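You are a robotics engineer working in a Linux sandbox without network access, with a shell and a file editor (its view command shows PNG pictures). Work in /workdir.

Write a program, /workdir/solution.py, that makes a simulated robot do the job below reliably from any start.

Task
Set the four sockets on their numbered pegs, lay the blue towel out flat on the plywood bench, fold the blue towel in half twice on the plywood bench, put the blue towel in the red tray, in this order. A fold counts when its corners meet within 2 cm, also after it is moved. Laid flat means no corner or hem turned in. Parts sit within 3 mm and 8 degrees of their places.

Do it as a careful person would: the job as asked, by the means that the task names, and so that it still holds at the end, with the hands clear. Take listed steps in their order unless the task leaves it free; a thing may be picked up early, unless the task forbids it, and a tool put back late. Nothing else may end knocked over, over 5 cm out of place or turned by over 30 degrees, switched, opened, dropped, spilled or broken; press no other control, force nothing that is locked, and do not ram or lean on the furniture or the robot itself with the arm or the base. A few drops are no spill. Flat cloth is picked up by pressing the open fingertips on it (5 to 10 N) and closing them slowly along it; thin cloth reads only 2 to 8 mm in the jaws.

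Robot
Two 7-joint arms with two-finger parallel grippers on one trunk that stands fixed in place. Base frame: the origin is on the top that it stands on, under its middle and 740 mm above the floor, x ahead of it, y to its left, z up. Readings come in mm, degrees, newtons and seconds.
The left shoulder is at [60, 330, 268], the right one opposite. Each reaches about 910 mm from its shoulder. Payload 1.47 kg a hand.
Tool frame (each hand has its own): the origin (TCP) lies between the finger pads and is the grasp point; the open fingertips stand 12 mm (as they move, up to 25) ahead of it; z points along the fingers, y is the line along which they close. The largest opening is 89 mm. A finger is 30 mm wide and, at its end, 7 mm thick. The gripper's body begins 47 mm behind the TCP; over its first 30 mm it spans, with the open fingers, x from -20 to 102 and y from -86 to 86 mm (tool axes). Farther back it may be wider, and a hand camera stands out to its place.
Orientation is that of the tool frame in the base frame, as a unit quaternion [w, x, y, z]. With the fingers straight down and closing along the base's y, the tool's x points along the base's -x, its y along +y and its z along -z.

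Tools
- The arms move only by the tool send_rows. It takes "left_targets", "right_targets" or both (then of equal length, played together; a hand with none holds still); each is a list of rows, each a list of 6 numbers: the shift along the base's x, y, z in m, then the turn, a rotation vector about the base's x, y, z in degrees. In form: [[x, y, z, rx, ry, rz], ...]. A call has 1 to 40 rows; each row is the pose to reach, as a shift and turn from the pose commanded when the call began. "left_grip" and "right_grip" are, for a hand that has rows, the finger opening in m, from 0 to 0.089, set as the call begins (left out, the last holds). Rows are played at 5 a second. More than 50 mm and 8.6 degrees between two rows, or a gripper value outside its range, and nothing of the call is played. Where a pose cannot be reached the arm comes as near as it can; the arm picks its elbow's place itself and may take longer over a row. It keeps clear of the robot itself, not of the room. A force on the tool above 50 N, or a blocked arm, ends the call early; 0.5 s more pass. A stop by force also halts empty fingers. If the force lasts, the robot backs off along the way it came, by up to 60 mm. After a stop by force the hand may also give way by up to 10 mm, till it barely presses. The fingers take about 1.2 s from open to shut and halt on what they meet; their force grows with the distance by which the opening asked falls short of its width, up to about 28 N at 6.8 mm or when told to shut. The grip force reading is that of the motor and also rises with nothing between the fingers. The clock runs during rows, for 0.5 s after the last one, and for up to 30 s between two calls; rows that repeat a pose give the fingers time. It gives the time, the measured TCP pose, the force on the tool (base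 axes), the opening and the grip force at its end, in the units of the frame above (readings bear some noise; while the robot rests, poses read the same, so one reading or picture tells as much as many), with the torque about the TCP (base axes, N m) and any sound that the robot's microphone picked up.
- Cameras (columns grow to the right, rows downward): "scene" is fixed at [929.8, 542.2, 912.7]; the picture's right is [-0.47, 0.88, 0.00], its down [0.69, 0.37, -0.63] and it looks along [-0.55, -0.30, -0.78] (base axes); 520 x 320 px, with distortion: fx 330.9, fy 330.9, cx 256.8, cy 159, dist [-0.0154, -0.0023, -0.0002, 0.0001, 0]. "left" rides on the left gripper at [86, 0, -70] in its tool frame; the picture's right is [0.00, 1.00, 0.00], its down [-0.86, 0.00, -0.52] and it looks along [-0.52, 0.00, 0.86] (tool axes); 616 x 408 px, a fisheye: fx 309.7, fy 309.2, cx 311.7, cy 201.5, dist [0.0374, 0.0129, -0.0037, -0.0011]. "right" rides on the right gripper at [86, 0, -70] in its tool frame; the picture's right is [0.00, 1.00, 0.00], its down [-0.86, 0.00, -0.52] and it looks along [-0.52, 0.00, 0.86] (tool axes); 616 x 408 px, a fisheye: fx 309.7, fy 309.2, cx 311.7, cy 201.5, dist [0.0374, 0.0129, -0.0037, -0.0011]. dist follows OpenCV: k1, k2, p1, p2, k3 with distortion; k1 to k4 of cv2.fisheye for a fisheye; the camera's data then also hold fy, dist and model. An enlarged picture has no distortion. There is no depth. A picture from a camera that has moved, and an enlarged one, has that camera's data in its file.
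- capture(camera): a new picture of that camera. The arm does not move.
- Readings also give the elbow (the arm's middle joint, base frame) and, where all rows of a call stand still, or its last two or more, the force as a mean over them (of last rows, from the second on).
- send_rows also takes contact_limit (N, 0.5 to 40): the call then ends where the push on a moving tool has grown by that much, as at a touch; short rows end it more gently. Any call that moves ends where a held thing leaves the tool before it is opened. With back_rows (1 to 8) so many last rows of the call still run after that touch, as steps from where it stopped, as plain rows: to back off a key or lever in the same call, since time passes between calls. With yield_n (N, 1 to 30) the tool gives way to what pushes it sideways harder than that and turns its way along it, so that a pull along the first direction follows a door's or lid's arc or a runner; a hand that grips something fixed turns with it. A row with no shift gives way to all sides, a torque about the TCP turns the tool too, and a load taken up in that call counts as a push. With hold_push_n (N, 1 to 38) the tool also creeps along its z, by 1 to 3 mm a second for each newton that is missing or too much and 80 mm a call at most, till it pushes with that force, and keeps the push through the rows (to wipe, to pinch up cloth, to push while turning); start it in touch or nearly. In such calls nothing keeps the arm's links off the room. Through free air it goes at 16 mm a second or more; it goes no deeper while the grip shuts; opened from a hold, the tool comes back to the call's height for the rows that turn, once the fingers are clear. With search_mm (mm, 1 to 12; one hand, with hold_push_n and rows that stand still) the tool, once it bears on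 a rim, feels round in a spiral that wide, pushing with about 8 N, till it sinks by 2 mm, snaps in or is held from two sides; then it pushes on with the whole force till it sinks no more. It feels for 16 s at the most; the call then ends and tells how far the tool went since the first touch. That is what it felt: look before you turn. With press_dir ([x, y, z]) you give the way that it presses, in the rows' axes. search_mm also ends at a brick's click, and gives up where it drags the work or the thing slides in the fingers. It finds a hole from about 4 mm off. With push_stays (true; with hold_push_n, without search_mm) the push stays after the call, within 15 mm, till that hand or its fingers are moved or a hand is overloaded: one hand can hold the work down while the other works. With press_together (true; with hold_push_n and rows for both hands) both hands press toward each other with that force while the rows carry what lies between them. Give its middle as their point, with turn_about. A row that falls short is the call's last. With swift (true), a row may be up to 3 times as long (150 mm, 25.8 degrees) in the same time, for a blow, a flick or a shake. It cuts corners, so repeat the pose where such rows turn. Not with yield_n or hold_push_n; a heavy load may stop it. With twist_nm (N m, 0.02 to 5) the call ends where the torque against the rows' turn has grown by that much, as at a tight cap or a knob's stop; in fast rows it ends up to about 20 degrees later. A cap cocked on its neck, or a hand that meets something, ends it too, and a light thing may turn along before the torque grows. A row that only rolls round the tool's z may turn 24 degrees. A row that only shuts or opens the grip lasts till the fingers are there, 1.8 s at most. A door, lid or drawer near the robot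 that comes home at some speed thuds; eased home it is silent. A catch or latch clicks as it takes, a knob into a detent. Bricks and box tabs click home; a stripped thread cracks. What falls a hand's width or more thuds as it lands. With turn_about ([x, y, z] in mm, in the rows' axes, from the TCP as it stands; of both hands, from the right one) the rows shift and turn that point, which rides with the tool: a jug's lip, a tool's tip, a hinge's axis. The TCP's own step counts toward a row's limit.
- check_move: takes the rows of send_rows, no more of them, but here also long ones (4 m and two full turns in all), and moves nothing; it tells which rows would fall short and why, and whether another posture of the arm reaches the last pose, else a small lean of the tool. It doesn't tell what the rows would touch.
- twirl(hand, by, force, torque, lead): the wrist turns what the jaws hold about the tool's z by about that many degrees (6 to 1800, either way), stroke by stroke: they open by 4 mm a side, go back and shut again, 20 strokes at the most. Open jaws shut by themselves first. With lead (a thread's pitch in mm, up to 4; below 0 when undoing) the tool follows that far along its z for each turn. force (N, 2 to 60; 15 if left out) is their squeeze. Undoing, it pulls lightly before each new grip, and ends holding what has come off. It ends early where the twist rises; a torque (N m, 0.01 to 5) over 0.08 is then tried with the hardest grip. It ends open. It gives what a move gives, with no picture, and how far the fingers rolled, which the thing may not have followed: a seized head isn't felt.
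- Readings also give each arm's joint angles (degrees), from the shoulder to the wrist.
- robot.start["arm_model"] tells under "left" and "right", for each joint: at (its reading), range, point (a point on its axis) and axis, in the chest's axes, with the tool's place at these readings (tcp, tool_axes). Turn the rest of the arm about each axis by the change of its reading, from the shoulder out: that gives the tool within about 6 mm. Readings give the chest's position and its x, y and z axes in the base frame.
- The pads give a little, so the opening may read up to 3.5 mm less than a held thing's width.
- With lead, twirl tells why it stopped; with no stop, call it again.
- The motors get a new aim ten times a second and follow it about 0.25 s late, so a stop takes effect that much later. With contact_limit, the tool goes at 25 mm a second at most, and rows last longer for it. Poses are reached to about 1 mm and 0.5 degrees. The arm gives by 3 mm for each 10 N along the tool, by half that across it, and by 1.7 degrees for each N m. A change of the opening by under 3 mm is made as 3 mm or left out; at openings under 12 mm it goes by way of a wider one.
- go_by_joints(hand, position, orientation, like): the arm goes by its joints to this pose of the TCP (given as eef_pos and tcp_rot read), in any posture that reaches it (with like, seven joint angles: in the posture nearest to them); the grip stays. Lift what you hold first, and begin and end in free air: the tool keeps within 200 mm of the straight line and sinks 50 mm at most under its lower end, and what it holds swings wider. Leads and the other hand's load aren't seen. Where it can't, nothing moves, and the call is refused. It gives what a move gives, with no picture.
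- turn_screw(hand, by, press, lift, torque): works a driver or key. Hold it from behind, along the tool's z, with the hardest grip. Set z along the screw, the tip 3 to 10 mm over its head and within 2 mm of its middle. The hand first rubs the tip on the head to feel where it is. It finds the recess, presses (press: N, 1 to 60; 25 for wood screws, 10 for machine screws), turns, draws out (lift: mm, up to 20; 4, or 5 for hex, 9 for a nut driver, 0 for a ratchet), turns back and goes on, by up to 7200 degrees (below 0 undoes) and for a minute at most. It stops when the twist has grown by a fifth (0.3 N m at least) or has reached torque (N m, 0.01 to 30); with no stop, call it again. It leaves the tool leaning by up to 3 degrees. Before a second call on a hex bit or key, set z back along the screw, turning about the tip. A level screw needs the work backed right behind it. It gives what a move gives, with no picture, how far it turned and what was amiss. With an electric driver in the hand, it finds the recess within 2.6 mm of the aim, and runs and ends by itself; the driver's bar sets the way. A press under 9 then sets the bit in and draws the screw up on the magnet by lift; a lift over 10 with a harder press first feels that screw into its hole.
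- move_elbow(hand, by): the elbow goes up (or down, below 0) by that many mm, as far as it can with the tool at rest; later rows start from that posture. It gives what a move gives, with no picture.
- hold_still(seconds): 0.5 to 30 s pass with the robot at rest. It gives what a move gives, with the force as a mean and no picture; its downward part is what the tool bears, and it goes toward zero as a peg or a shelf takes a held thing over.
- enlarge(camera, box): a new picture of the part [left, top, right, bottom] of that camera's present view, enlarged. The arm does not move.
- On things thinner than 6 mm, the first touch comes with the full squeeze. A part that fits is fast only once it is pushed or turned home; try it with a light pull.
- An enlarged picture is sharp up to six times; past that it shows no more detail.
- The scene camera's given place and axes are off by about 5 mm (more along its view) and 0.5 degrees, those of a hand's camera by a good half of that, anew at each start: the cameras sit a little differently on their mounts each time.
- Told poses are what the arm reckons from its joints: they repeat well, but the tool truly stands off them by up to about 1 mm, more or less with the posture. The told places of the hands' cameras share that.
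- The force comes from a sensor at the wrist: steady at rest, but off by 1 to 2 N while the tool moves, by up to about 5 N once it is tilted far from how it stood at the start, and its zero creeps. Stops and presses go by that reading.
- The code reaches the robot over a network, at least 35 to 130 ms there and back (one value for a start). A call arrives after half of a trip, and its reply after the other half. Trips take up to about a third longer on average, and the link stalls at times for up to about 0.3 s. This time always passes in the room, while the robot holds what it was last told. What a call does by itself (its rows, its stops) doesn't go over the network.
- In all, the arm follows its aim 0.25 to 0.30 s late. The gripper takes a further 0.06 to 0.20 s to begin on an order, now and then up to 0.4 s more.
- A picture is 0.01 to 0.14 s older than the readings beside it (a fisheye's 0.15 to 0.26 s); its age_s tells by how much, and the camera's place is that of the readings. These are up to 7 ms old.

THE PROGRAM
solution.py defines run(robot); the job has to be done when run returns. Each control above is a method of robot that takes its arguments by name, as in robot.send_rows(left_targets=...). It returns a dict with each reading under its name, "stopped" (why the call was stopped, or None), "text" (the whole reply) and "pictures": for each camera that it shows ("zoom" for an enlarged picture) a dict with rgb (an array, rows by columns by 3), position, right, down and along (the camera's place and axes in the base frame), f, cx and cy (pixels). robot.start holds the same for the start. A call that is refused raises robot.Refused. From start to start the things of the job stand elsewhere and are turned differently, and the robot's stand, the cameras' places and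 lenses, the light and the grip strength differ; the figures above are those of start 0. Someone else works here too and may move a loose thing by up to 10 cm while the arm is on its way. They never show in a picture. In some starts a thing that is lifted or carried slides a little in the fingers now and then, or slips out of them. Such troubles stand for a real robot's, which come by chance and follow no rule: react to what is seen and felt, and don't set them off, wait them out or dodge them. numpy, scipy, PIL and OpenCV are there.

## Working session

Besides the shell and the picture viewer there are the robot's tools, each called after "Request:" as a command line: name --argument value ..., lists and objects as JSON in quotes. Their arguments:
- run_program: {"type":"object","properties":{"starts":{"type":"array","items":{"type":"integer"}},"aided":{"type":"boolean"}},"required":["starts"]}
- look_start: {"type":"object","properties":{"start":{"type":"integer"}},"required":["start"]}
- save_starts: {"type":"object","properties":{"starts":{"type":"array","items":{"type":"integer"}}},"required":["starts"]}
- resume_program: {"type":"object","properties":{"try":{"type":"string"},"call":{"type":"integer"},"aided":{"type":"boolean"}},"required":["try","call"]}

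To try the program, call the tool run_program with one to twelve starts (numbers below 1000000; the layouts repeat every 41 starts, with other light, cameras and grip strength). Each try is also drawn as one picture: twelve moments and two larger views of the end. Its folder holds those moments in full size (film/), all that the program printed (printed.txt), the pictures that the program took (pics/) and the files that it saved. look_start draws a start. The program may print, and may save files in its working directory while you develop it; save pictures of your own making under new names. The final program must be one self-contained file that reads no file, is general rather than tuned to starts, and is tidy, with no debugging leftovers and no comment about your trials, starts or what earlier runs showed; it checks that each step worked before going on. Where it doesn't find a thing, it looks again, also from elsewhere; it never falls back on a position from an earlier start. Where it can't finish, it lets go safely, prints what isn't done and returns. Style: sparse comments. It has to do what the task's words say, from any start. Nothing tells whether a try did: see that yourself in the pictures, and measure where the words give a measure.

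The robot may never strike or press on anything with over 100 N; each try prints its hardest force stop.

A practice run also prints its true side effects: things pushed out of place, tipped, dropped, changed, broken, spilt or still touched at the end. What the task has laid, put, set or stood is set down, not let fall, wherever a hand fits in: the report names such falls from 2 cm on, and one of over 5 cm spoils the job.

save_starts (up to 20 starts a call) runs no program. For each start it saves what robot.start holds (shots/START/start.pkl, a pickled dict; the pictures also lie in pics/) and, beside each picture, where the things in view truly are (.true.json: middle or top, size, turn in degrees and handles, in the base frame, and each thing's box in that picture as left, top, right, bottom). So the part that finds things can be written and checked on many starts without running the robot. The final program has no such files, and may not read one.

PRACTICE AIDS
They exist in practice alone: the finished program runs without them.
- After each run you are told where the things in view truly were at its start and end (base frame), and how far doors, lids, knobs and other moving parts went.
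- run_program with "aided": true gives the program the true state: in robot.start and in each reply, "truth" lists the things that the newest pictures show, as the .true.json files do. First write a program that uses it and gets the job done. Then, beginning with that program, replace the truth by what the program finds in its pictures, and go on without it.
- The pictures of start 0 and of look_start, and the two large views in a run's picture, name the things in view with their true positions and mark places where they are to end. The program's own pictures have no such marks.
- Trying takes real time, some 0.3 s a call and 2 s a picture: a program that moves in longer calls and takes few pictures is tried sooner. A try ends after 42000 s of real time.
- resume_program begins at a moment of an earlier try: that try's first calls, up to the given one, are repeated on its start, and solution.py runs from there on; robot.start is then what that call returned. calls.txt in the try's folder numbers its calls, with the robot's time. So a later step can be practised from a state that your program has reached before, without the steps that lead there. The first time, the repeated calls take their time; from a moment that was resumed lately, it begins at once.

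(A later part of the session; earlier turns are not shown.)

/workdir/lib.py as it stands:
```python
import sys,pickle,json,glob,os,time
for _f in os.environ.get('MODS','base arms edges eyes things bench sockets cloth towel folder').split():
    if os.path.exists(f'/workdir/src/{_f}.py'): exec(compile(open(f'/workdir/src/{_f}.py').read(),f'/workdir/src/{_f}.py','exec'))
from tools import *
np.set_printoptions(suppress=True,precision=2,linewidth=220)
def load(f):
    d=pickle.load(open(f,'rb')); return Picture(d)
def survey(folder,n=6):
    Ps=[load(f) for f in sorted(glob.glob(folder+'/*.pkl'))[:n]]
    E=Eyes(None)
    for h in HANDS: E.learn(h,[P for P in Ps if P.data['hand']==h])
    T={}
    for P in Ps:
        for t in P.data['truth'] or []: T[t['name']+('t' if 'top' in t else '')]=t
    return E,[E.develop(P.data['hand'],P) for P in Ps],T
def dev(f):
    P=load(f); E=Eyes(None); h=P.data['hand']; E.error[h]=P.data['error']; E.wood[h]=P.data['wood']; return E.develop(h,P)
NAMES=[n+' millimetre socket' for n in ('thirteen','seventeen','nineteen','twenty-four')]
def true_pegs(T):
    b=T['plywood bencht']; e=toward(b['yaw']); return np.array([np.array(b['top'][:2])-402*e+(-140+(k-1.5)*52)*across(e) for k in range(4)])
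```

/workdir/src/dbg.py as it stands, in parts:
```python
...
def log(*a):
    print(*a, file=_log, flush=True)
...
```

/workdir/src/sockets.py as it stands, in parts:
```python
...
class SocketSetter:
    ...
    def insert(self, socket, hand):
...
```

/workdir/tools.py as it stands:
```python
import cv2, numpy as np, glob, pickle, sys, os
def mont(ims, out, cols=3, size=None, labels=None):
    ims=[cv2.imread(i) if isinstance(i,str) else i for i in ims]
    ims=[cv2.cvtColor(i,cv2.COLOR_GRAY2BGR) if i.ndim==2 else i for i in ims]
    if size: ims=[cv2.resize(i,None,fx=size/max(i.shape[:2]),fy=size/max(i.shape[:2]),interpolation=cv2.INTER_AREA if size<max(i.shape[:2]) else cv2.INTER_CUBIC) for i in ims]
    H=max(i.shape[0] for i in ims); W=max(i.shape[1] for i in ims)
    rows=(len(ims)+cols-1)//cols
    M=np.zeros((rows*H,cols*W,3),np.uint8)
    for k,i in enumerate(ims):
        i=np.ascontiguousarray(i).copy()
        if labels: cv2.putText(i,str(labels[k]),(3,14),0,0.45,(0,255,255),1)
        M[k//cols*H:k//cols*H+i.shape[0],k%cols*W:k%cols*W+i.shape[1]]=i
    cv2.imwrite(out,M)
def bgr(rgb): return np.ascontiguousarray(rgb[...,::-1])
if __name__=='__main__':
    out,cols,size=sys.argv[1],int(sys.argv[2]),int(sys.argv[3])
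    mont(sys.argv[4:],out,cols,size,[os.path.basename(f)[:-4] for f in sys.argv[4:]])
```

```bash
cd /workdir; sed -n 306,392p src/towel.py; H=300 python3 looks.py 4 133_134:41,44,47,50 133_140:48,51,54,57 133_130:52,55,58,60
```

```text
    def pinch(self, poses):
        """Where layers may lie on each other, a light press takes only the top one."""
        arms, layered = self.arms, any(self.holding[hand].opening == PLUCK for hand in poses)
        for opening, press in zip((PINCH, PINCH + 8), (3, 7) if layered else (7, 10)):
            if not poses:
                break
            for hand, p in poses.items():
                arms.move(hand, raised(p, 16), grip=opening)
                self.touch(hand, p)
            for width, rows in ((opening, 3), (6, 2)):
                arms.grip(list(poses), width, rows=rows, hold_push_n=press, press_dir=[0, 0, -1])
            # Under the full press the jaws may leave out their last step with its squeeze.
            arms.send({hand: [raised(arms.aim[hand], 1.8)] for hand in poses}, {hand: 0 for hand in poses})
            poses = {hand: p for hand, p in poses.items() if arms.width(hand) < HELD}

    def flatten(self, spot):
        """The inner finger pins the cloth while the outer one draws out a ridge that lies between them."""
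        arms, inward = self.arms, toward(spot.inward)
        (hand, (p, _)), = self.reach(self.singles(HANDS, spot, stroke=24)).items()
        tips = tips_of(shifted(p, spot.update(self.glance(hand)) - spot.xy))

        def stance(opening, z):
            return on_lower_tip(tips[:2] + (STROKE / 2 - opening) * inward, tips[2] + z, opening, p[3], p[4:] + 0.1 * inward)

        arms.move(hand, stance(STROKE, 18))
        self.touch(hand, stance(STROKE, 0))
        z = arms.aim[hand][2] - stance(STROKE, 2)[2]
        for opening in (STROKE, 63, 71, 78, 85):
            arms.send({hand: [stance(opening, z)]}, {hand: opening})
        arms.attempt({hand: [shifted(arms.aim[hand], -8 * inward)]})
        arms.withdraw(hand, 80)

    def smooth(self, spots, stroke):
        """Presses on two opposite corners and strokes them apart."""
        arms, grips = self.arms, self.reach(self.pairs(*spots))
        arms.follow({hand: [raised(p, 16)] for hand, (p, _) in grips.items()})
        for hand, (p, _) in grips.items():
            self.touch(hand, p)
        arms.attempt({hand: [raised(shifted(arms.aim[hand], -out * toward(spot.inward)), -1.5) for out in (0, stroke)]
                      for hand, (_, spot) in grips.items()}, speed=25)
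        arms.attempt({hand: [raised(arms.aim[hand], 80)] for hand in HANDS})

    def slide(self, spot, goal, turn):
        """Presses the open fingertips on the packet, whose layers then move as one."""
        def way(p):
            return [pose(turned(p[:2] - spot.xy, s * turn) + spot.xy + s * (goal - spot.xy), p[2], p[3] + s * turn,
                         turned(p[4:], s * turn)) for s in (0.25, 0.5, 0.75, 1)]

        arms = self.arms
        (hand, (p, _)), = self.reach((cost + self.worst(hand, way(p)), {hand: (p, spot)})
                                     for hand in HANDS for cost, p in self.pinches(hand, spot)).items()
        by = spot.update(self.glance(hand)) - spot.xy
        p, spot.xy = raised(shifted(p, by), fingertip(PUSH) - 24), spot.xy + by
        arms.move(hand, raised(p, 22))
        self.touch(hand, p)
        arms.attempt({hand: way(arms.aim[hand])}, speed=70, hold_push_n=4, press_dir=[0, 0, -1])
        arms.withdraw(hand, 80)

    def line(self):
        """Middle, heading and length of the line from the right fingertips to the left."""
        a, b = (tips_of(self.arms.aim[hand])[:2] for hand in HANDS)
        return (a + b) / 2, 90 + wrap(heading(a - b) - 90), dist(a, b)

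    def abreast(self, stations, turns):
        """Way points of both hands; a station is a line's middle, heading, length and height."""
        return {hand: [self.aloft(hand, middle + self.worker.side(hand) * span / 2 * toward(angle), z, angle + turns[hand])
                       for middle, angle, span, z in stations] for hand in HANDS}

    def turns(self):
        return {hand: self.arms.aim[hand][3] - self.line()[1] for hand in HANDS}

    def hoist(self, z, longest):
        """Lifts what both hands hold and pulls it taut."""
        arms, turns = self.arms, self.turns()
        middle, angle, span = self.line()
        for share in (0, 0.3, 0.6, 1):
            stations = [(middle + share * u ** 2 * (self.centre - middle), angle, span - 4, u * z) for u in (1 / 3, 2 / 3, 1)]
            taut = self.abreast([(stations[-1][0], angle, longest, z)], turns)
            ways = self.abreast(stations, turns)
            if arms.possible({hand: ways[hand] + taut[hand] for hand in HANDS}):
                break
        else:
            raise Trouble("the towel cannot be lifted there")
        arms.follow(ways, speed=130)
        for hand in HANDS:
            arms.lift_elbow(hand)
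```

View /workdir/tmp/m.png

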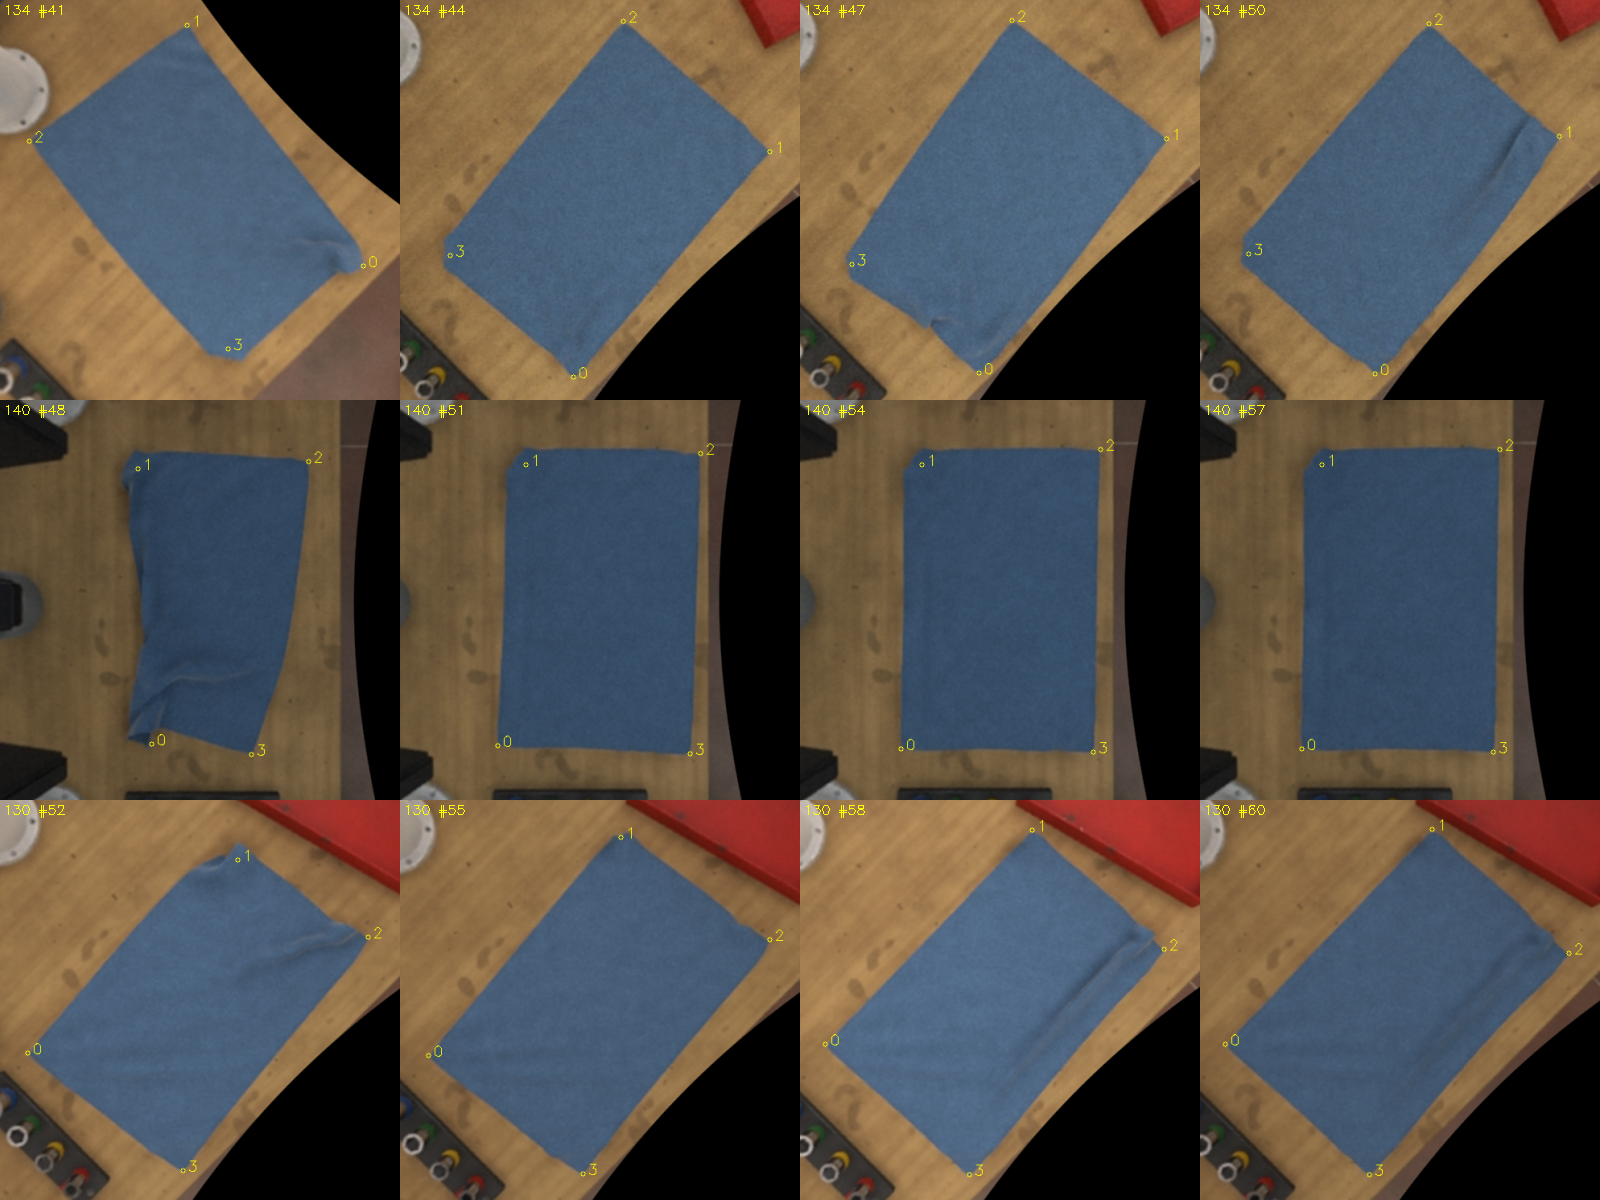

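```bash
cd /workdir; cut -c1-260 runs/133_start134/log.txt | sed -n '/sockets done/,$p' | head -90
```

```text
[121.3 #19] STEP sockets done
    {'left': 89.0, 'right': 89.0}  l t 127.4 [329.3 520.5 400.2] [-90.  10.   7.] F [-0.2  0.   0.4] w 88.9 0.0 q [ 20 -48 -31 123 -28  89 -96] ez 497.1
    {'left': 89.0, 'right': 89.0}  r t 127.4 [ 329.5 -520.2  399.8] [90. 10. -7.] F [ 0.1  0.2 -0.3] w 88.5 0.1 q [ 31 -53 -35 122 -35  95 -89] ez 478.0
    {'left': 89.0, 'right': 89.0}  l t 132.7 [479.4 219.8 359.5] [ 0. 12. -3.] F [-0.2 -0.1  0.9] w 88.9 0.0 q [ 11 -18   3 117   1  69  14] ez 562.9
    {'left': 89.0, 'right': 89.0}  r t 132.7 [ 479.3 -221.   360.1] [ 0. 12.  3.] F [ 1.1 -0.2 -0.4] w 88.5 0.1 q [ 24 -19  -8 118  -3  69  17] ez 562.1
    {'left': 89.0, 'right': 89.0}  l t 137.8 [329.5 260.3 399.9] [90. 12. -3.] F [-0.1 -0.3  0.4] w 88.9 0.0 q [ -7 -48  11 129  11  87  92] ez 502.0
    {'left': 89.0, 'right': 89.0}  r t 137.8 [ 329.3 -260.4  400.2] [-90.  12.   3.] F [ 1.  -0.1 -0.4] w 88.5 0.0 q [  5 -47   5 130   5  85 100] ez 506.0
TRAY Tray([667. 518.] 118 True) [([673.0, 522.0, 4.0], 28.0)]
    {'left': 89.0}  l t 148.8 [459.4  41.  300.2] [ 0. 16.  0.] F [-0.1 -0.3  0.6] w 88.9 0.0 q [ 10  -8  28 117  -8  58  42] ez 565.1
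[149.9 #26 cpu0.1] find_edge ([572.5  -7.5], [-0.7  0.7]) -> [566.8  -1.8]
    {'left': 89.0}  l t 156.4 [306.4 200.2 399.4] [ 0. 16.  0.] F [ 0.  -0.2  0.8] w 88.9 0.0 q [ 15 -50  11 132   2  83  23] ez 494.9
[157.5 #27 cpu0.0] streak ([368.3 293.4]) -> 0.22
[157.5 #27 cpu0.0] streak ([233.3 148.3]) -> 0.40
[157.5 #27 cpu0.0] streak ([352.6 110.4]) -> 0.40
[157.5 #27 cpu0.0] streak ([501.2 255.3]) -> 0.06
[157.5 #27] LOOK Sheet(area 23.7 box 246x180 hid 0 ([424. 131.] a122 f20) ([468. 191.] a194 f43) ([501. 255.] a78 f13) ([368. 293.] a132 f17) ([293. 248.] a132 f19) ([233. 148.] a89 f4)) misfit [179, 96, 44] faults [19.2 19.3 18.7 18.3]
 T [[336, 171, 1], [485, 219, 1], [446, 275, 27], [248, 153, 1]] 0.25 53.0 01,23,03,12,02,13: [157, 234, 90, 73, 154, 246]
[157.5 #27 cpu0.0] streak ([368.3 293.4]) -> 0.22
[157.5 #27 cpu0.0] streak ([233.3 148.3]) -> 0.40
[157.5 #27 cpu0.0] streak ([352.6 110.4]) -> 0.40
[157.5 #27 cpu0.0] streak ([501.2 255.3]) -> 0.06
[157.5 #27 cpu0.0] streak ([368.3 293.4]) -> 0.22
[157.5 #27 cpu0.0] streak ([233.3 148.3]) -> 0.40
[157.5 #27 cpu0.0] streak ([352.6 110.4]) -> 0.40
[157.5 #27 cpu0.0] streak ([501.2 255.3]) -> 0.06
    {'left': 50.0}  l t 161.4 [369.  197.8 149.6] [-31.   0.   0.] F [-0.1 -0.1  0.5] w 50.2 0.0 q [ 21 -20   2 151   1  49  -8] ez 561.0
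    {'left': 0}  l t 171.3 [368.7 198.   45.6] [-31.   0.   0.] F [-0.2 -0.2  0.4] w 3.4 4.6 q [ 20  -3   3 157   0  26  -8] ez 564.0
[171.3 #28 cpu1.4] take  -> {left: ([369.3 197.6  24.  -31.2   0.   -0. ], Spot)}
[171.3 #28] STEP gather
[171.3 #28] STEP catch
    {'right': 89.0}  r t 180.5 [ 269.9 -136.7  302.8] [-101.   11.   59.] F [ 4.3  0.1 -0.6] w 88.5 0.0 q [ 11 -70  -6 171  55  66  91] ez 416.3
    {'right': 89.0}  r t 184.2 [ 354.3 -132.   287.8] [-71. -20.  57.] F [ 3.  -0.3 -0.1] w 88.5 0.0 q [ 27 -19 -24 139  50  83  58] ez 561.1
    {'right': 89.0}  r t 187.0 [427.6 -65.6 292.9] [-41. -45.  39.] F [ 1.2 -0.3  0.2] w 88.5 0.0 q [ 30  18 -21  97  50 109  46] ez 529.9
[188.1 #31 cpu0.3] find_tail  -> Tail([307.  40. 320.] d0.0 [10 -8  0 45] c2)
    TAIL [[307, 39, 322], [368, 12, 388]] hold z 668.0
    {'right': 89.0}  r t 190.7 [362.1  21.7 294.3] [ -20. -101.   37.] F [-0.2  1.3 -0.7] w 88.5 0.1 q [ 26  47  -5  84  73 139  48] ez 431.0
    {'right': 0}  r t 194.4 [310.8  40.8 338.7] [ -20. -101.   37.] F [-0.1  1.2 -0.5] w 1.9 23.6 q [ 29  35  -3  96  75 135  49] ez 478.0
[200.5 #31 cpu0.1] level  -> 328.99
    {'left': 30}  l t 202.0 [299.6 151.4 340.2] [90.  0.  0.] F [-0.1  0.   0.3] w 29.6 0.2 q [-18 -46  35 128  24  93  99] ez 500.9
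[203.4 #31] STEP catch
    {'left': 89.0}  l t 218.5 [292.1 180.1 302.4] [ 93.   3. -60.] F [ 1.1 -0.6  0.6] w 88.9 0.0 q [-22 -50   4 159  59  94  64] ez 497.1
    {'left': 89.0}  l t 221.3 [352.5 163.  303.8] [ 63. -27. -53.] F [ 1.1 -0.6  0.2] w 88.9 0.1 q [-14 -12   9 130  49 101  48] ez 565.0
    {'left': 89.0}  l t 224.2 [413.5 103.2 305.1] [ 33. -50. -33.] F [ 0.7 -0.3 -0.5] w 88.9 0.0 q [ -5  19  18  94  36 112  47] ez 528.8
[225.3 #34 cpu0.3] find_tail  -> Tail([280.  22. 331.] d0.3 [15  0 16 45] c3)
    TAIL [[279, 22, 331], [229, -35, 425]] hold z 858.0
    {'left': 89.0}  l t 227.7 [341.1  44.5 305. ] [  20. -101.  -37.] F [ 0.4  0.8 -1.2] w 88.9 0.1 q [ -3  41  25  97  55 129  49] ez 458.0
    {'left': 0}  l t 231.5 [289.6  25.1 349.7] [  20. -101.  -37.] F [ 0.4  0.9 -1.1] w 1.5 26.1 q [ -3  29  28 108  61 128  49] ez 501.2
[237.6 #34 cpu0.0] level  -> 509.09
[251.6 #34 cpu1.0] lay  -> Land([300. 220.] 90 n [-1.  0.])
[251.6 #34] STEP take_peak
    {'right': 30}  r t 253.0 [299.3 -35.   30.9] [-90.   0.   0.] F [ 0.5 -0.2 -0.2] w 30.0 0.2 q [  4  10  45 147 -15  26 152] ez 551.1
    {'right': 89.0}  r t 257.9 [356.2 110.2 260. ] [-0. 16. -0.] F [ 1.   0.  -0.6] w 88.5 0.0 q [ 12   7  51 109 -23  61  74] ez 555.1
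[259.1 #35 cpu0] peek
   PEEK T [[308, -44, 1], [462, 334, 3], [300, 496, 28], [379, 165, 3]] 0.37 55.0 01,23,03,12,02,13: [408, 341, 221, 230, 541, 188]
[259.1 #35] STEP catch
    {'right': 89.0}  r t 277.1 [ 268.6 -137.5  301.6] [-101.   11.   59.] F [ 4.5  0.2 -0.2] w 88.5 0.0 q [-34 -74  18 168  74 104  76] ez 394.9
    {'right': 89.0}  r t 279.9 [ 396.1 -147.1  303.5] [-71. -20.  57.] F [ 3.  -0.5 -0.3] w 88.5 0.0 q [-42 -11  36 128  57  98  51] ez 563.9
    {'right': 89.0}  r t 282.7 [470.3 -83.7 308.8] [-41. -45.  39.] F [ 0.9 -0.5  0.3] w 88.5 0.1 q [-24  31  44  86  31 102  61] ez 500.9
[283.9 #38 cpu0.3] find_tail  -> Tail([349.  18. 336.] d0.5 [105  16 -16  45] c8)
    TAIL [[347, 17, 337], [270, 65, 448]] hold z 858.0
    {'right': 89.0}  r t 286.7 [375.1 -43.1 308.6] [-70. -37. 101.] F [ 3.7  1.  -0.7] w 88.5 0.1 q [-41  19  49 136  81 100  35] ez 535.2
    {'right': 0}  r t 290.2 [356.3   9.2 353.1] [-70. -37. 101.] F [ 3.8  1.1 -0.7] w 1.9 25.9 q [-39   8  55 138  94 102  40] ez 554.0
[296.5 #38 cpu0.1] level  -> 509.19
[309.2 #38 cpu1.1] lay  -> Land([300. 240.] 90 n [-1.  0.])
[309.2 #38] STEP take_peak
    {'left': 30}  l t 310.7 [300.1 494.9  31.5] [90.  0.  0.] F [ 0.3 -0.2  0.1] w 29.6 0.0 q [-99 -19  74 163  40  29  28] ez 548.9
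    {'left': 89.0}  l t 315.6 [357.3 350.3 259.7] [-0. 16. -0.] F [ 0.3 -0.3  0.1] w 88.9 0.0 q [-44 -60  30 155  34  68 -34] ez 456.1
[316.7 #39 cpu0] peek
   PEEK T [[300, -35, 25], [475, 363, 3], [300, 500, 1], [451, 142, 4]] 0.5 46.0 01,23,03,12,02,13: [435, 389, 234, 222, 536, 222]
    {'left': 36.0}  l t 320.0 [436.9 350.  149.9] [-73.   0.   0.] F [ 0.1 -0.3  0. ] w 36.1 0.1 q [-41 -15  38 143  12  49 -86] ez 562.0
    {'left': 36.0}  l t 324.3 [436.5 350.1  40. ] [-73.   0.   0.] F [ 0.3 -0.5 -0.1] w 36.1 0.1 q [-42   6  38 148  -7  27 -71] ez 556.1
   HALT stopped in row 2 (left hand): the force on the tool changed by as much as was asked; the commanded pose now lies on the row's line, as far along as th  {'contact_limit': 4} l t 325.8 [436.7 349.3  26.4] [-73.   0.  -0.] F [ 0.  -0.5  1.8] w 36.1 0.1 q 
    {'left': 36.0} {'hold_push_n': 7, 'press_dir': [0, 0, -1]} l t 327.1 [437.4 349.5  26.4] [-73.   0.  -0.] F [-1.1 -1.3  6.2] w 36.1 0.8 q [-45   9  39 148 -14  25 -66] ez 551.2
    {'left': 6} {'hold_push_n': 7, 'press_dir': [0, 0, -1]} l t 329.9 [438.  350.2  26.5] [-73.   1.  -0.] F [ 0.1 -0.7  7.5] w 4.9 0.0 q [-45   9  39 148 -14  25 -66] ez 551.2
    {'left': 0}  l t 331.3 [437.3 350.1  26.7] [-73.   1.  -0.] F [ 0.7 -0.1  2.3] w 1.9 26.2 q [-44   9  39 148 -14  25 -66] ez 550.8
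[331.3 #40 cpu0.3] take  -> {left: ([436.8 349.7  24.  -73.3   0.   -0. ], Spot)}
   HALT stopped in row 1 (left hand): the force on the tool changed by as much as was asked; the commanded pose now lies on the row's line, as far along as th  {'contact_limit': 2.2} l t 336.1 [438.8 354.7 331. ] [-73.  -0.  -0.] F [-0.9 -2.6 -0.6] w 1.9 26.2 
   HALT stopped in row 1 (left hand): the force on the tool changed by as much as was asked; the commanded pose now lies on the row's line, as far along as th  {'contact_limit': 2.2} r t 336.1 [297.1 -20.4 334.5] [-90.   0.   0.] F [ 1.2  2.1 -0.3] w 1.9 26.1 
[336.1 #40 cpu0.0] tauten  -> 400.72
[336.1 #40 cpu0.1] hoist  -> None
s towel [[297, -40, 328], [456, 360, 284], [444, 392, 66], [316, -18, 99]] 0.2 350.0
   HANG T [[297, -40, 328], [456, 360, 284], [444, 392, 66], [316, -18, 99]] 0.2 350.0 01,23,03,12,02,13: [433, 431, 231, 221, 526, 444]
LOW ELBOW left [-235.0, 321.1, 305.1] [  3.5 -91.5  30.7 138.9  38.6 126.   15.3]
[350.1 #40 cpu1.1] lay  -> Land([440. 220.] 130 n [0.8 0.6])
[350.1 #40] STEP unpinch
   HALT stopped in row 1 (left hand): the force on the tool changed by as much as was asked; the commanded pose now lies on the row's line, as far along as th  {'contact_limit': 4} l t 352.9 [324.1 379.1  27.2] [-13.  -0.   0.] F [ 0.  -0.3  1.9] w 1.9 25.7 q 
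   HALT stopped in row 1 (right hand): the force on the tool changed by as much as was asked; the commanded pose now lies on the row's line, as far along as t  {'contact_limit': 4} r t 354.1 [575.9  78.6  28.2] [-29.   0.  -0.] F [ 0.3 -0.1 -0.3] w 1.9 25.8 q 
    {'left': 40, 'right': 40}  l t 355.6 [324.8 379.6  25.9] [-13.  -0.   0.] F [ 0.2 -0.1  2.9] w 39.9 0.0 q [-14 -10   4 170   1  21 -24] ez 566.1
    {'left': 40, 'right': 40}  r t 355.6 [575.7  77.8  26.2] [-29.   0.  -0.] F [ 0.2 -0.1 -0.2] w 39.5 0.1 q [ 11  60  43  73 -42  63  88] ez 382.0
    {'right': 89.0}  r t 364.5 [318.2 109.8 400.4] [45. 11. 11.] F [ 2.1 -0.1 -0.4] w 88.9 0.1 q [-38  20 113  99 -27  76  33] ez 551.0
```

```bash
cd /workdir; cut -c1-260 runs/133_start140/log.txt | sed -n '/sockets done/,$p' | head -90; cat looks.py cn.py; ls runs/133_start140 | head -30
```

```text
[130.2 #20] STEP sockets done
    {'left': 89.0, 'right': 89.0}  l t 135.5 [330.5 519.7 400.7] [-90.  10.   7.] F [-0.2 -0.9 -0.5] w 88.7 0.1 q [ 22 -48 -32 122 -30  90 -95] ez 496.0
    {'left': 89.0, 'right': 89.0}  r t 135.5 [ 328.6 -521.   400.2] [90. 10. -7.] F [ 0.4  0.5 -0.3] w 88.7 0.1 q [ 33 -55 -35 122 -36  96 -88] ez 473.0
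    {'left': 89.0, 'right': 89.0}  l t 140.7 [479.6 220.8 360.9] [ 0. 12. -3.] F [ 0.1 -1.   0. ] w 88.7 0.0 q [ 15 -18   0 117   0  69  15] ez 563.0
    {'left': 89.0, 'right': 89.0}  r t 140.7 [ 478.8 -220.5  360.1] [ 0. 12.  3.] F [ 0.   0.  -0.3] w 88.7 0.1 q [ 26 -18 -10 117  -4  70  18] ez 561.8
    {'left': 89.0, 'right': 89.0}  l t 145.0 [330.1 260.3 399.4] [90. 12. -3.] F [ 0.3 -0.9 -0.4] w 88.7 0.1 q [ -4 -48  10 130  10  86  94] ez 502.9
    {'left': 89.0, 'right': 89.0}  r t 145.0 [ 328.4 -260.1  399.3] [-90.  12.   3.] F [0.6 0.3 0.3] w 88.7 0.1 q [  8 -48   4 130   4  85 100] ez 504.9
TRAY Tray([301. 484.] 12 True) [([301.0, 484.0, 4.0], 102.0)]
    {'right': 89.0}  r t 155.9 [370.6 -25.9 300.2] [-0. 16. -0.] F [0.2 0.2 0. ] w 88.7 0.0 q [ 30 -18  18 126  -7  61  50] ez 562.1
[157.0 #27 cpu0.1] find_edge ([505.  -25.8], [-1.  0.]) -> [501.  -25.8]
    {'right': 89.0}  r t 161.2 [243.   87.2 399.8] [15. 15.  4.] F [0.6 0.2 0. ] w 88.7 0.1 q [ 37 -13  31 104  -6  78  54] ez 564.0
[162.3 #28 cpu0.0] streak ([256.2 176.5]) -> 0.29
[162.3 #28 cpu0.0] streak ([210.  11.]) -> 0.36
[162.3 #28 cpu0.0] streak ([388.5  62.6]) -> 0.36
[162.3 #28 cpu0.0] streak ([383.3 222.4]) -> 0.08
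[162.3 #28] LOOK Sheet(area 23.8 box 233x192 hid 0 ([389.  63.] a117 f19) ([396. 135.] a179 f35) ([383. 222.] a85 f10) ([258. 178.] a129 f15) ([205.  99.] a127 f14) ([207.  14.] a106 f7)) misfit [211, 120, 67] faults [21.3 21.4 22.4 21.9]
 T [[297, 49, 1], [398, 173, 1], [345, 195, 23], [218, 18, 1]] 0.24 50.0 01,23,03,12,02,13: [160, 219, 85, 61, 155, 238]
[162.3 #28 cpu0.0] streak ([256.2 176.5]) -> 0.29
[162.3 #28 cpu0.0] streak ([210.  11.]) -> 0.36
[162.3 #28 cpu0.0] streak ([388.5  62.6]) -> 0.36
[162.3 #28 cpu0.0] streak ([383.3 222.4]) -> 0.08
[162.3 #28 cpu0.0] streak ([256.2 176.5]) -> 0.29
[162.3 #28 cpu0.0] streak ([210.  11.]) -> 0.36
[162.3 #28 cpu0.0] streak ([388.5  62.6]) -> 0.36
[162.3 #28 cpu0.0] streak ([383.3 222.4]) -> 0.08
    {'left': 50.0}  l t 174.1 [308.  102.4 150.4] [1. 0. 0.] F [ 0.1 -0.7 -0.8] w 49.9 0.0 q [ 49 -20  -6 150  -3  49  46] ez 561.2
    {'left': 0}  l t 184.7 [306.8 102.9  45.7] [1. 0. 0.] F [ 0.  -0.5  0.1] w 4.0 2.9 q [ 49  -3  -6 156   0  27  44] ez 564.0
[184.7 #29 cpu1.4] take  -> {left: ([307.3 103.1  24.    1.5   0.    0. ], Spot)}
[184.7 #29] STEP gather
[184.7 #29] STEP catch
    {'right': 89.0}  r t 195.1 [ 279.8 -159.3  301.9] [-97.   7.  60.] F [0.6 0.3 0.3] w 88.7 0.0 q [ -7 -59  -2 166  59  83  75] ez 463.1
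    {'right': 89.0}  r t 198.7 [ 375.  -150.2  266.3] [-67. -23.  55.] F [0.5 0.5 0.3] w 88.7 0.0 q [  3  -8  -5 133  51  91  48] ez 564.9
    {'right': 89.0}  r t 201.6 [442.  -91.6 267.4] [-37. -48.  36.] F [0.5 0.4 0.4] w 88.7 0.1 q [  8  24   2  92  41 109  44] ez 516.1
[202.8 #32 cpu0.4] find_tail  -> Tail([315.   6. 295.] d0.2 [130  -8   0  45] c3)
    TAIL [[314, 7, 295], [343, -27, 412]] hold z 668.0
    {'right': 89.0}  r t 205.1 [350.8 -41.9 269.7] [-50. -69.  83.] F [0.6 0.4 0.2] w 88.7 0.0 q [  2  28   7 121  71 119  33] ez 502.9
    {'right': 0}  r t 208.8 [315.    0.3 314.2] [-50. -69.  83.] F [0.7 0.5 0.3] w 1.9 21.1 q [  6  18  11 128  79 116  37] ez 531.0
[215.0 #32 cpu0.1] level  -> 355.06
    {'left': 30}  l t 216.4 [299.7 142.  340. ] [90.  0.  0.] F [ 0.  -0.5 -0.4] w 30.4 0.1 q [  8 -37  21 129  12  87 115] ez 531.9
[217.9 #32] STEP catch
    {'left': 89.0}  l t 231.5 [280.3 159.  301.9] [ 97.   7. -60.] F [ 0.  -0.8 -0.4] w 88.7 0.0 q [  0 -60  -7 166  56  78  79] ez 458.2
    {'left': 89.0}  l t 234.3 [345.8 145.9 317.1] [ 67. -23. -55.] F [ 0.3  0.2 -0.3] w 88.7 0.1 q [ 13 -18 -14 134  49  93  57] ez 563.0
    {'left': 89.0}  l t 237.1 [411.1 101.2 315.5] [ 37. -48. -36.] F [-0.5  1.3 -0.2] w 88.7 0.1 q [ 18  15 -10  96  44 114  45] ez 537.0
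[238.2 #35 cpu0.3] find_tail  -> Tail([283.   7. 342.] d0.1 [165 -16 -16  45] c5)
    TAIL [[283, 13, 341], [250, -52, 427]] hold z 858.0
    {'left': 89.0}  l t 243.2 [408.1  92.5 314.5] [ 38. -47. -37.] F [-0.3  1.  -0.5] w 88.7 0.1 q [ 18  14 -10  98  45 112  46] ez 540.2
    {'left': 89.0}  l t 246.0 [340.2 143.2 316.6] [ 68. -22. -56.] F [ 0.1 -0.1 -0.3] w 88.7 0.1 q [ 13 -20 -14 136  50  92  58] ez 560.7
    {'left': 89.0}  l t 248.9 [264.7 157.6 314.2] [ 98.   9. -59.] F [-0.1 -1.2 -1. ] w 88.7 0.0 q [  0 -68  -7 168  54  79  85] ez 427.1
[250.0 #38 cpu0.3] find_tail  -> Tail([284.  -4. 341.] d0.3 [50  8  8 45] c7)
    TAIL [[280, -2, 341], [301, -73, 427]] hold z 858.0
    {'left': 89.0}  l t 253.0 [327.   41.6 314.3] [ 50. -69. -83.] F [ 0.  -0.1  0.2] w 88.7 0.1 q [ 21  18 -12 126  77 126  35] ez 530.1
    {'left': 0}  l t 256.5 [290.9  -0.1 359.7] [ 50. -69. -83.] F [-0.4  0.3  1. ] w 1.9 20.6 q [ 25   8  -9 132  84 120  42] ez 551.1
[264.4 #38 cpu0.1] level  -> 499.07
   impossible {'left': '[460.  329.5  31.   90.    0.    0. ]', 'right': '[ 460.  -169.5   31.   -90.     0.     0. ]'} row 4: the arm would meet the robot's body; short by 23.0 mm and 0.0 d
[274.4 #38 cpu0.8] lay  -> Land([460.  80.] 90 n [ 1. -0.])
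[274.4 #38] STEP take_peak
    {'right': 30}  r t 275.9 [ 458.4 -169.9   30.6] [-90.   0.   0.] F [-0.1  0.1 -0.1] w 30.1 0.0 q [-102  -24  126  136   36   35   85] ez 523.0
[282.2 #38 cpu0.0] unwind (right, [ 200. -620.  300.  -60.    0.    0.], (-64, -32, 0, 134, 0, 78, 0)) -> None
    {'right': 89.0}  r t 285.6 [276.7 -30.  259.2] [ 0. 16.  0.] F [ 0.6  0.4 -0.3] w 88.3 0.0 q [-28 -78  57 135  54  88  10] ez 355.2
[286.8 #39 cpu0] peek
   PEEK T [[452, -182, 1], [311, 211, 1], [461, 352, 31], [504, 83, -1]] 0.38 55.0 01,23,03,12,02,13: [418, 274, 270, 208, 535, 232]
[286.8 #39] STEP catch
    {'right': 89.0}  r t 304.5 [ 281.2 -158.8  302. ] [-97.   7.  60.] F [ 0.9  0.6 -0.1] w 88.3 0.1 q [-75 -78  33 161  78 140  56] ez 372.1
    {'right': 89.0}  r t 307.4 [ 336.8 -147.1  318. ] [-67. -23.  55.] F [ 0.7  0.3 -0.3] w 88.3 0.0 q [-86 -50  58 131  70 138  33] ez 478.1
    {'right': 89.0}  r t 310.1 [ 402.  -111.4  314. ] [-37. -48.  36.] F [0.5 0.3 0.2] w 88.3 0.0 q [-112  -42   95   94   63  140   24] ez 482.0
[311.2 #42 cpu0.2] find_tail  -> Tail([273. -11. 342.] d0.3 [25 -8 -8 45] c3)
    TAIL [[272, -8, 343], [316, 56, 452]] hold z 858.0
    {'right': 89.0}  r t 316.2 [397.8 -90.6 314.7] [-39. -46.  38.] F [ 0.5  0.1 -0.2] w 88.3 0.0 q [-108  -42   93   97   67  138   28] ez 483.8
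    {'right': 89.0}  r t 319.0 [ 333.6 -134.6  316. ] [-69. -21.  56.] F [ 0.3  0.5 -0.5] w 88.3 0.1 q [-80 -49  56 134  72 134  38] ez 482.9
    {'right': 89.0}  r t 322.3 [ 247.9 -140.   316.9] [-99.  10.  59.] F [0.6 0.8 0. ] w 88.3 0.1 q [-52 -82  19 167  75 125  73] ez 360.0
[323.4 #45 cpu0.3] find_tail  -> Tail([276.  17. 343.] d0.1 [165   0  16  45] c3)
    TAIL [[277, 17, 342], [354, 23, 452]] hold z 858.0
    {'right': 89.0}  r t 326.5 [369.1 -45.4 316.4] [-33. -65.  34.] F [0.2 0.4 0.4] w 88.3 0.0 q [-120  -35  120   92   64  139   38] ez 493.0
    {'right': 0}  r t 331.7 [275.6  15.7 361.1] [ -20. -101.   37.] F [0.6 0.2 0.2] w 1.9 21.1 q [-119  -33  136  106   83  151   43] ez 492.0
[339.5 #45 cpu0.1] level  -> 498.54
   impossible {'left': '[460.  329.3  31.   90.    0.    0. ]', 'right': '[ 460.  -169.3   31.   -90.     0.     0. ]'} row 4: the arm would meet the robot's body; short by 20.0 mm and 0.0 d
[350.0 #45 cpu1.3] lay  -> Land([460.  80.] 90 n [ 1. -0.])
[350.0 #45] STEP take_peak
    {'left': 30}  l t 351.5 [459.6 329.   31.1] [90.  0.  0.] F [ 0.2  0.2 -0.4] w 30.1 0.2 q [-15  10  15 144  -5  27  94] ez 548.1
    {'left': 89.0}  l t 356.3 [276.8 190.9 260.3] [-0. 16. -0.] F [-0.2 -0.5 -0.2] w 88.7 0.1 q [ 21 -61  15 159   6  67  29] ez 455.1
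[357.4 #46 cpu0] peek
   PEEK T [[460, -187, 39], [332, 201, 1], [464, 337, 1], [366, -62, 2]] 0.41 45.0 01,23,03,12,02,13: [410, 411, 161, 190, 525, 265]
    {'left': 36.0}  l t 360.4 [353.  190.4 150.2] [64.  0.  0.] F [-0.1 -0.1 -0.1] w 36.3 0.0 q [ -3 -25  28 152  15  51  77] ez 553.2
    {'left': 36.0}  l t 364.8 [352.4 191.6  40.2] [64.  0.  0.] F [-0.1  0.2 -0.4] w 36.3 0.0 q [ -8  -5  34 159   7  25  84] ez 564.1
   HALT stopped in row 2 (left hand): the force on the tool changed by as much as was asked; the commanded pose now lies on the row's line, as far along as th  {'contact_limit': 4} l t 366.4 [352.3 191.1  26.4] [64. -0. -0.] F [-0.9  0.5  3.2] w 35.6 1.1 q [ -
    {'left': 36.0} {'hold_push_n': 7, 'press_dir': [0, 0, -1]} l t 367.6 [353.3 190.9  26.1] [64. -0. -0.] F [-1.1 -1.1  6.4] w 36.0 0.9 q [ -9  -1  34 159   2  22  88] ez 562.0
    {'left': 6} {'hold_push_n': 7, 'press_dir': [0, 0, -1]} l t 369.7 [352.9 191.4  26.5] [64. -0. -0.] F [-1.9  0.4  6.9] w 5.3 0.5 q [ -8  -1  34 159   2  22  88] ez 561.8
    {'left': 0}  l t 371.1 [352.8 191.3  26.9] [64. -0. -0.] F [-0.4  0.   1. ] w 1.6 21.0 q [ -8  -1  34 159   2  22  88] ez 562.0
[371.1 #47 cpu0.3] take  -> {left: ([352.9 190.5  24.   63.8   0.    0. ], Spot)}
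   HALT stopped in row 1 (left hand): the force on the tool changed by as much as was asked; the commanded pose now lies on the row's line, as far along as th  {'contact_limit': 2.2} l t 376.9 [348.2 205.7 332.3] [64. -0. -0.] F [-0.1 -0.3 -0.5] w 1.6 20.9 q [
import sys,re,os
from lib import *
# looks.py run... : top-down rectified views at every LOOK
ims=[];lab=[]
for d in sys.argv[2:]:
    d,_,sel=d.partition(':'); d=d if d.startswith('runs') else 'runs/'+d.replace('_','_start')
    for n in (sel.split(',') if sel else re.findall(r'#(\d+)\] LOOK',open(d+'/log.txt').read())):
        P=dev(glob.glob(f'{d}/{int(n):03d}_*.pkl')[0]); t=[t for t in P.data['truth'] or [] if 'towel' in t['name']]
        m=np.argwhere(clothy(P)[:240]&(P.light[:240,:,2]>70))[:,::-1]
        c=np.array(t[0]['centre'])[:2] if t else P.on_plane(np.median(m,0),0)[:2]
        H=float(os.environ.get('H',310)); G=Grid(c,H,H/248); im=bgr(P.sample(G.points(2),P.rgb))
        if os.environ.get('K'):
            m=P.sample(G.points(2),clothy(P).astype(np.uint8))>0; g=im.astype(np.float32).sum(2); g/=np.median(g[m]); im//=2; im[m]=np.clip((g[m]-0.7)/0.5*255,0,255)[:,None]
        for k,q in enumerate(t[0]['own_corners'] if t else []):
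            u=G.cells(q).round().astype(int); cv2.circle(im,tuple(u.tolist()),3,(0,255,255),1)
        im=np.ascontiguousarray(im[::-1])
        for k,q in enumerate(t[0]['own_corners'] if t else []):
            u=G.cells(q).round().astype(int); cv2.putText(im,str(k),(int(u[0])+6,int(im.shape[0]-u[1])),0,0.6,(0,255,255),1)
        ims.append(im); lab.append(d.split('_start')[1]+' #'+n)
cols=int(sys.argv[1]); mont(ims,'tmp/m.png',cols,min(400,1600//cols),lab)
import sys,re
# cn.py run pattern : call numbers at log lines matching pattern
for a in sys.argv[2:]:
    d='runs/'+a.replace('_','_start'); C=[l.split() for l in open(d+'/calls.txt')]
    out=[]
    for l in open(d+'/log.txt'):
        if re.search(sys.argv[1],l) and l.startswith('['):
            t=float(l[1:].split()[0]); out.append((l.split('] ')[1].strip()[:16], max(int(c[0]) for c in C if float(c[1])<=t+0.01), t))
    print(a,out[:6])
001_left.pkl
002_right.pkl
003_left.pkl
004_right.pkl
005_left.pkl
006_right.pkl
007_right_zoom.pkl
008_right_zoom.pkl
009_right_zoom.pkl
010_right_zoom.pkl
011_right_zoom.pkl
012_right_zoom.pkl
013_right_zoom.pkl
014_right_zoom.pkl
015_right_zoom.pkl
016_right_zoom.pkl
017_right_zoom.pkl
018_right_zoom.pkl
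019_right_zoom.pkl
020_right_zoom.pkl
021_left.pkl
022_right.pkl
023_left.pkl
024_right.pkl
025_left.pkl
026_right.pkl
027_right.pkl
028_right.pkl
029_left.pkl
030_right.pkl
```

```bash
cd /workdir; cat lib.py | head -40; cat > tmp/tk.py <<'E'
import sys,re,glob,ast
sys.path.insert(0,'/workdir')
import numpy as np
for b in sys.argv[1:]:
  for d in sorted(glob.glob(f'/workdir/runs/{b}_start*')):
    L=open(d+'/log.txt').read().split('\n'); out=[]; land=''
    for i,l in enumerate(L):
        m=re.search(r'STEP (gather|spread|flatten|smooth|fold)\b',l)
        if m: out.append(m.group(1)[:2].upper())
        m=re.search(r'Land\(\[(.*?)\] (\d+) n \[(.*?)\]',l)
        if m: n=np.array([float(x) for x in m.group(3).split()]); land=m.group(2)
        m=re.search(r'#(\d+)\] LOOK Sheet\(area ([\d.]+).*faults \[(.*)\]',l)
        if m and float(m.group(2))>70:
            T=np.array(ast.literal_eval(re.search(r'T (\[\[.*?\]\])',L[i+1]).group(1)),float)
            s=''
            for k in range(4):
                lo=450-np.linalg.norm((T[k]-T[k^1])[:2]); sh=294-np.linalg.norm((T[k]-T[3-k])[:2])
                if lo+sh>22 and min(lo,sh)>6: s+=f' c{k}{"L" if (T[k]-T.mean(0))[:2]@n>0 else "t"}({lo:.0f},{sh:.0f},z{T[k,2]:.0f})'
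            out.append(f'#{m.group(1)}@{np.degrees(np.arctan2(n[1],n[0])):.0f}f{max(map(float,m.group(3).split())):.1f}{s}')
    if any('(' in o for o in out): print(d.split('/')[-1].replace('start',''),' '.join(out))
E
python3 tmp/tk.py 126 132 133
```

```text
import sys,pickle,json,glob,os,time
for _f in os.environ.get('MODS','base arms edges eyes things bench sockets cloth towel folder').split():
    if os.path.exists(f'/workdir/src/{_f}.py'): exec(compile(open(f'/workdir/src/{_f}.py').read(),f'/workdir/src/{_f}.py','exec'))
from tools import *
np.set_printoptions(suppress=True,precision=2,linewidth=220)
def load(f):
    d=pickle.load(open(f,'rb')); return Picture(d)
def survey(folder,n=6):
    Ps=[load(f) for f in sorted(glob.glob(folder+'/*.pkl'))[:n]]
    E=Eyes(None)
    for h in HANDS: E.learn(h,[P for P in Ps if P.data['hand']==h])
    T={}
    for P in Ps:
        for t in P.data['truth'] or []: T[t['name']+('t' if 'top' in t else '')]=t
    return E,[E.develop(P.data['hand'],P) for P in Ps],T
def dev(f):
    P=load(f); E=Eyes(None); h=P.data['hand']; E.error[h]=P.data['error']; E.wood[h]=P.data['wood']; return E.develop(h,P)
NAMES=[n+' millimetre socket' for n in ('thirteen','seventeen','nineteen','twenty-four')]
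def true_pegs(T):
    b=T['plywood bencht']; e=toward(b['yaw']); return np.array([np.array(b['top'][:2])-402*e+(-140+(k-1.5)*52)*across(e) for k in range(4)])
126_104 GA #40@37f1.5 c2L(10,16,z1) c3L(10,13,z1) FL #42@37f1.3 SP #43@37f1.4 SP #44@37f1.4 GA GA
126_98 GA #45@-37f3.5 SP #48@143f0.5 FO GA SP GA #75@-37f1.1 c1t(12,19,z18) c2L(9,19,z3) SM #76@-37f1.1 c1t(10,13,z18) FO
132_119 GA #44@37f1.9 c0L(7,37,z1) c3t(10,37,z1) SP #47@-37f1.9 FL #49@-37f0.6 SM #50@-37f0.5 FO GA GA
132_121 GA #50@-37f4.4 c3t(11,67,z1) SP #53@-37f3.1 SP #56@143f0.6 FO
132_123 GA GA #66@-37f5.6 c1t(28,63,z1) SP #69@-37f2.9 c1t(14,44,z20) SP #72@-37f6.3 c1t(11,87,z20) GA
132_124 GA #42@-37f2.9 c2L(6,35,z1) FL #44@-37f0.8 SM #45@-37f1.7 c0t(18,14,z1) FL #47@-37f2.3 c0t(12,24,z1) c3L(8,24,z-30) SP #51@-37f1.5 FL #53@-37f2.3 FL #55@-37f2.3 SP #58@143f0.8 FO
132_126 GA #43@37f1.3 FL #45@37f1.4 SP #48@-37f1.2 c0L(8,16,z1) FL #50@-37f0.9 SM #51@-37f1.1 c2t(13,11,z4) c3t(13,9,z1) FO GA #68@37f6.4 c0t(10,154,z11) c1t(10,21,z8) c2L(31,21,z1) c3L(31,154,z1) GA GA
132_127 GA #53@-37f5.8 c0L(8,130,z15) c3t(13,130,z13) GA
132_128 GA #40@-37f1.9 c2L(14,11,z1) c3L(14,25,z1) FL #42@-37f1.8 c3L(11,24,z-2) SP #45@143f0.8 FO
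133_130 GA #52@-37f3.9 c1t(21,66,z1) SP #55@-37f1.6 c1t(12,24,z1) SP #58@-37f2.3 FL #60@-37f1.4 SP #63@143f0.5 FO
133_131 GA #43@37f3.5 c3L(9,46,z1) SP #46@-37f2.3 FL #48@-37f1.2 SP #51@143f0.8 SM #52@143f0.6 FO
133_134 GA #41@37f4.1 c3t(19,55,z1) SP #44@-37f2.4 c3t(12,34,z1) SP #47@-37f2.5 c3t(11,44,z1) SP #50@-37f2.8 c2t(11,35,z2) c3t(11,32,z1) FL #52@-37f2.6 c2t(8,33,z2) c3t(8,28,z1) GA
133_136 GA GA GA #74@180f8.0 c2L(14,147,z24) c3L(14,13,z3) SP GA
133_139 GA #45@-37f1.1 c1t(17,21,z14) c2L(17,21,z27) SP #48@-37f1.6 c1t(12,18,z14) c2L(15,18,z2) FL #50@-37f1.3 c1t(13,9,z14) SP GA #72@37f0.8 FO
133_140 GA #48@180f8.3 c0L(37,142,z28) c1L(37,38,z1) SP #51@-0f1.8 c1t(26,31,z1) SP #54@-0f1.6 c1t(22,25,z1) SP #57@-0f1.5 c1t(22,26,z1) GA
```

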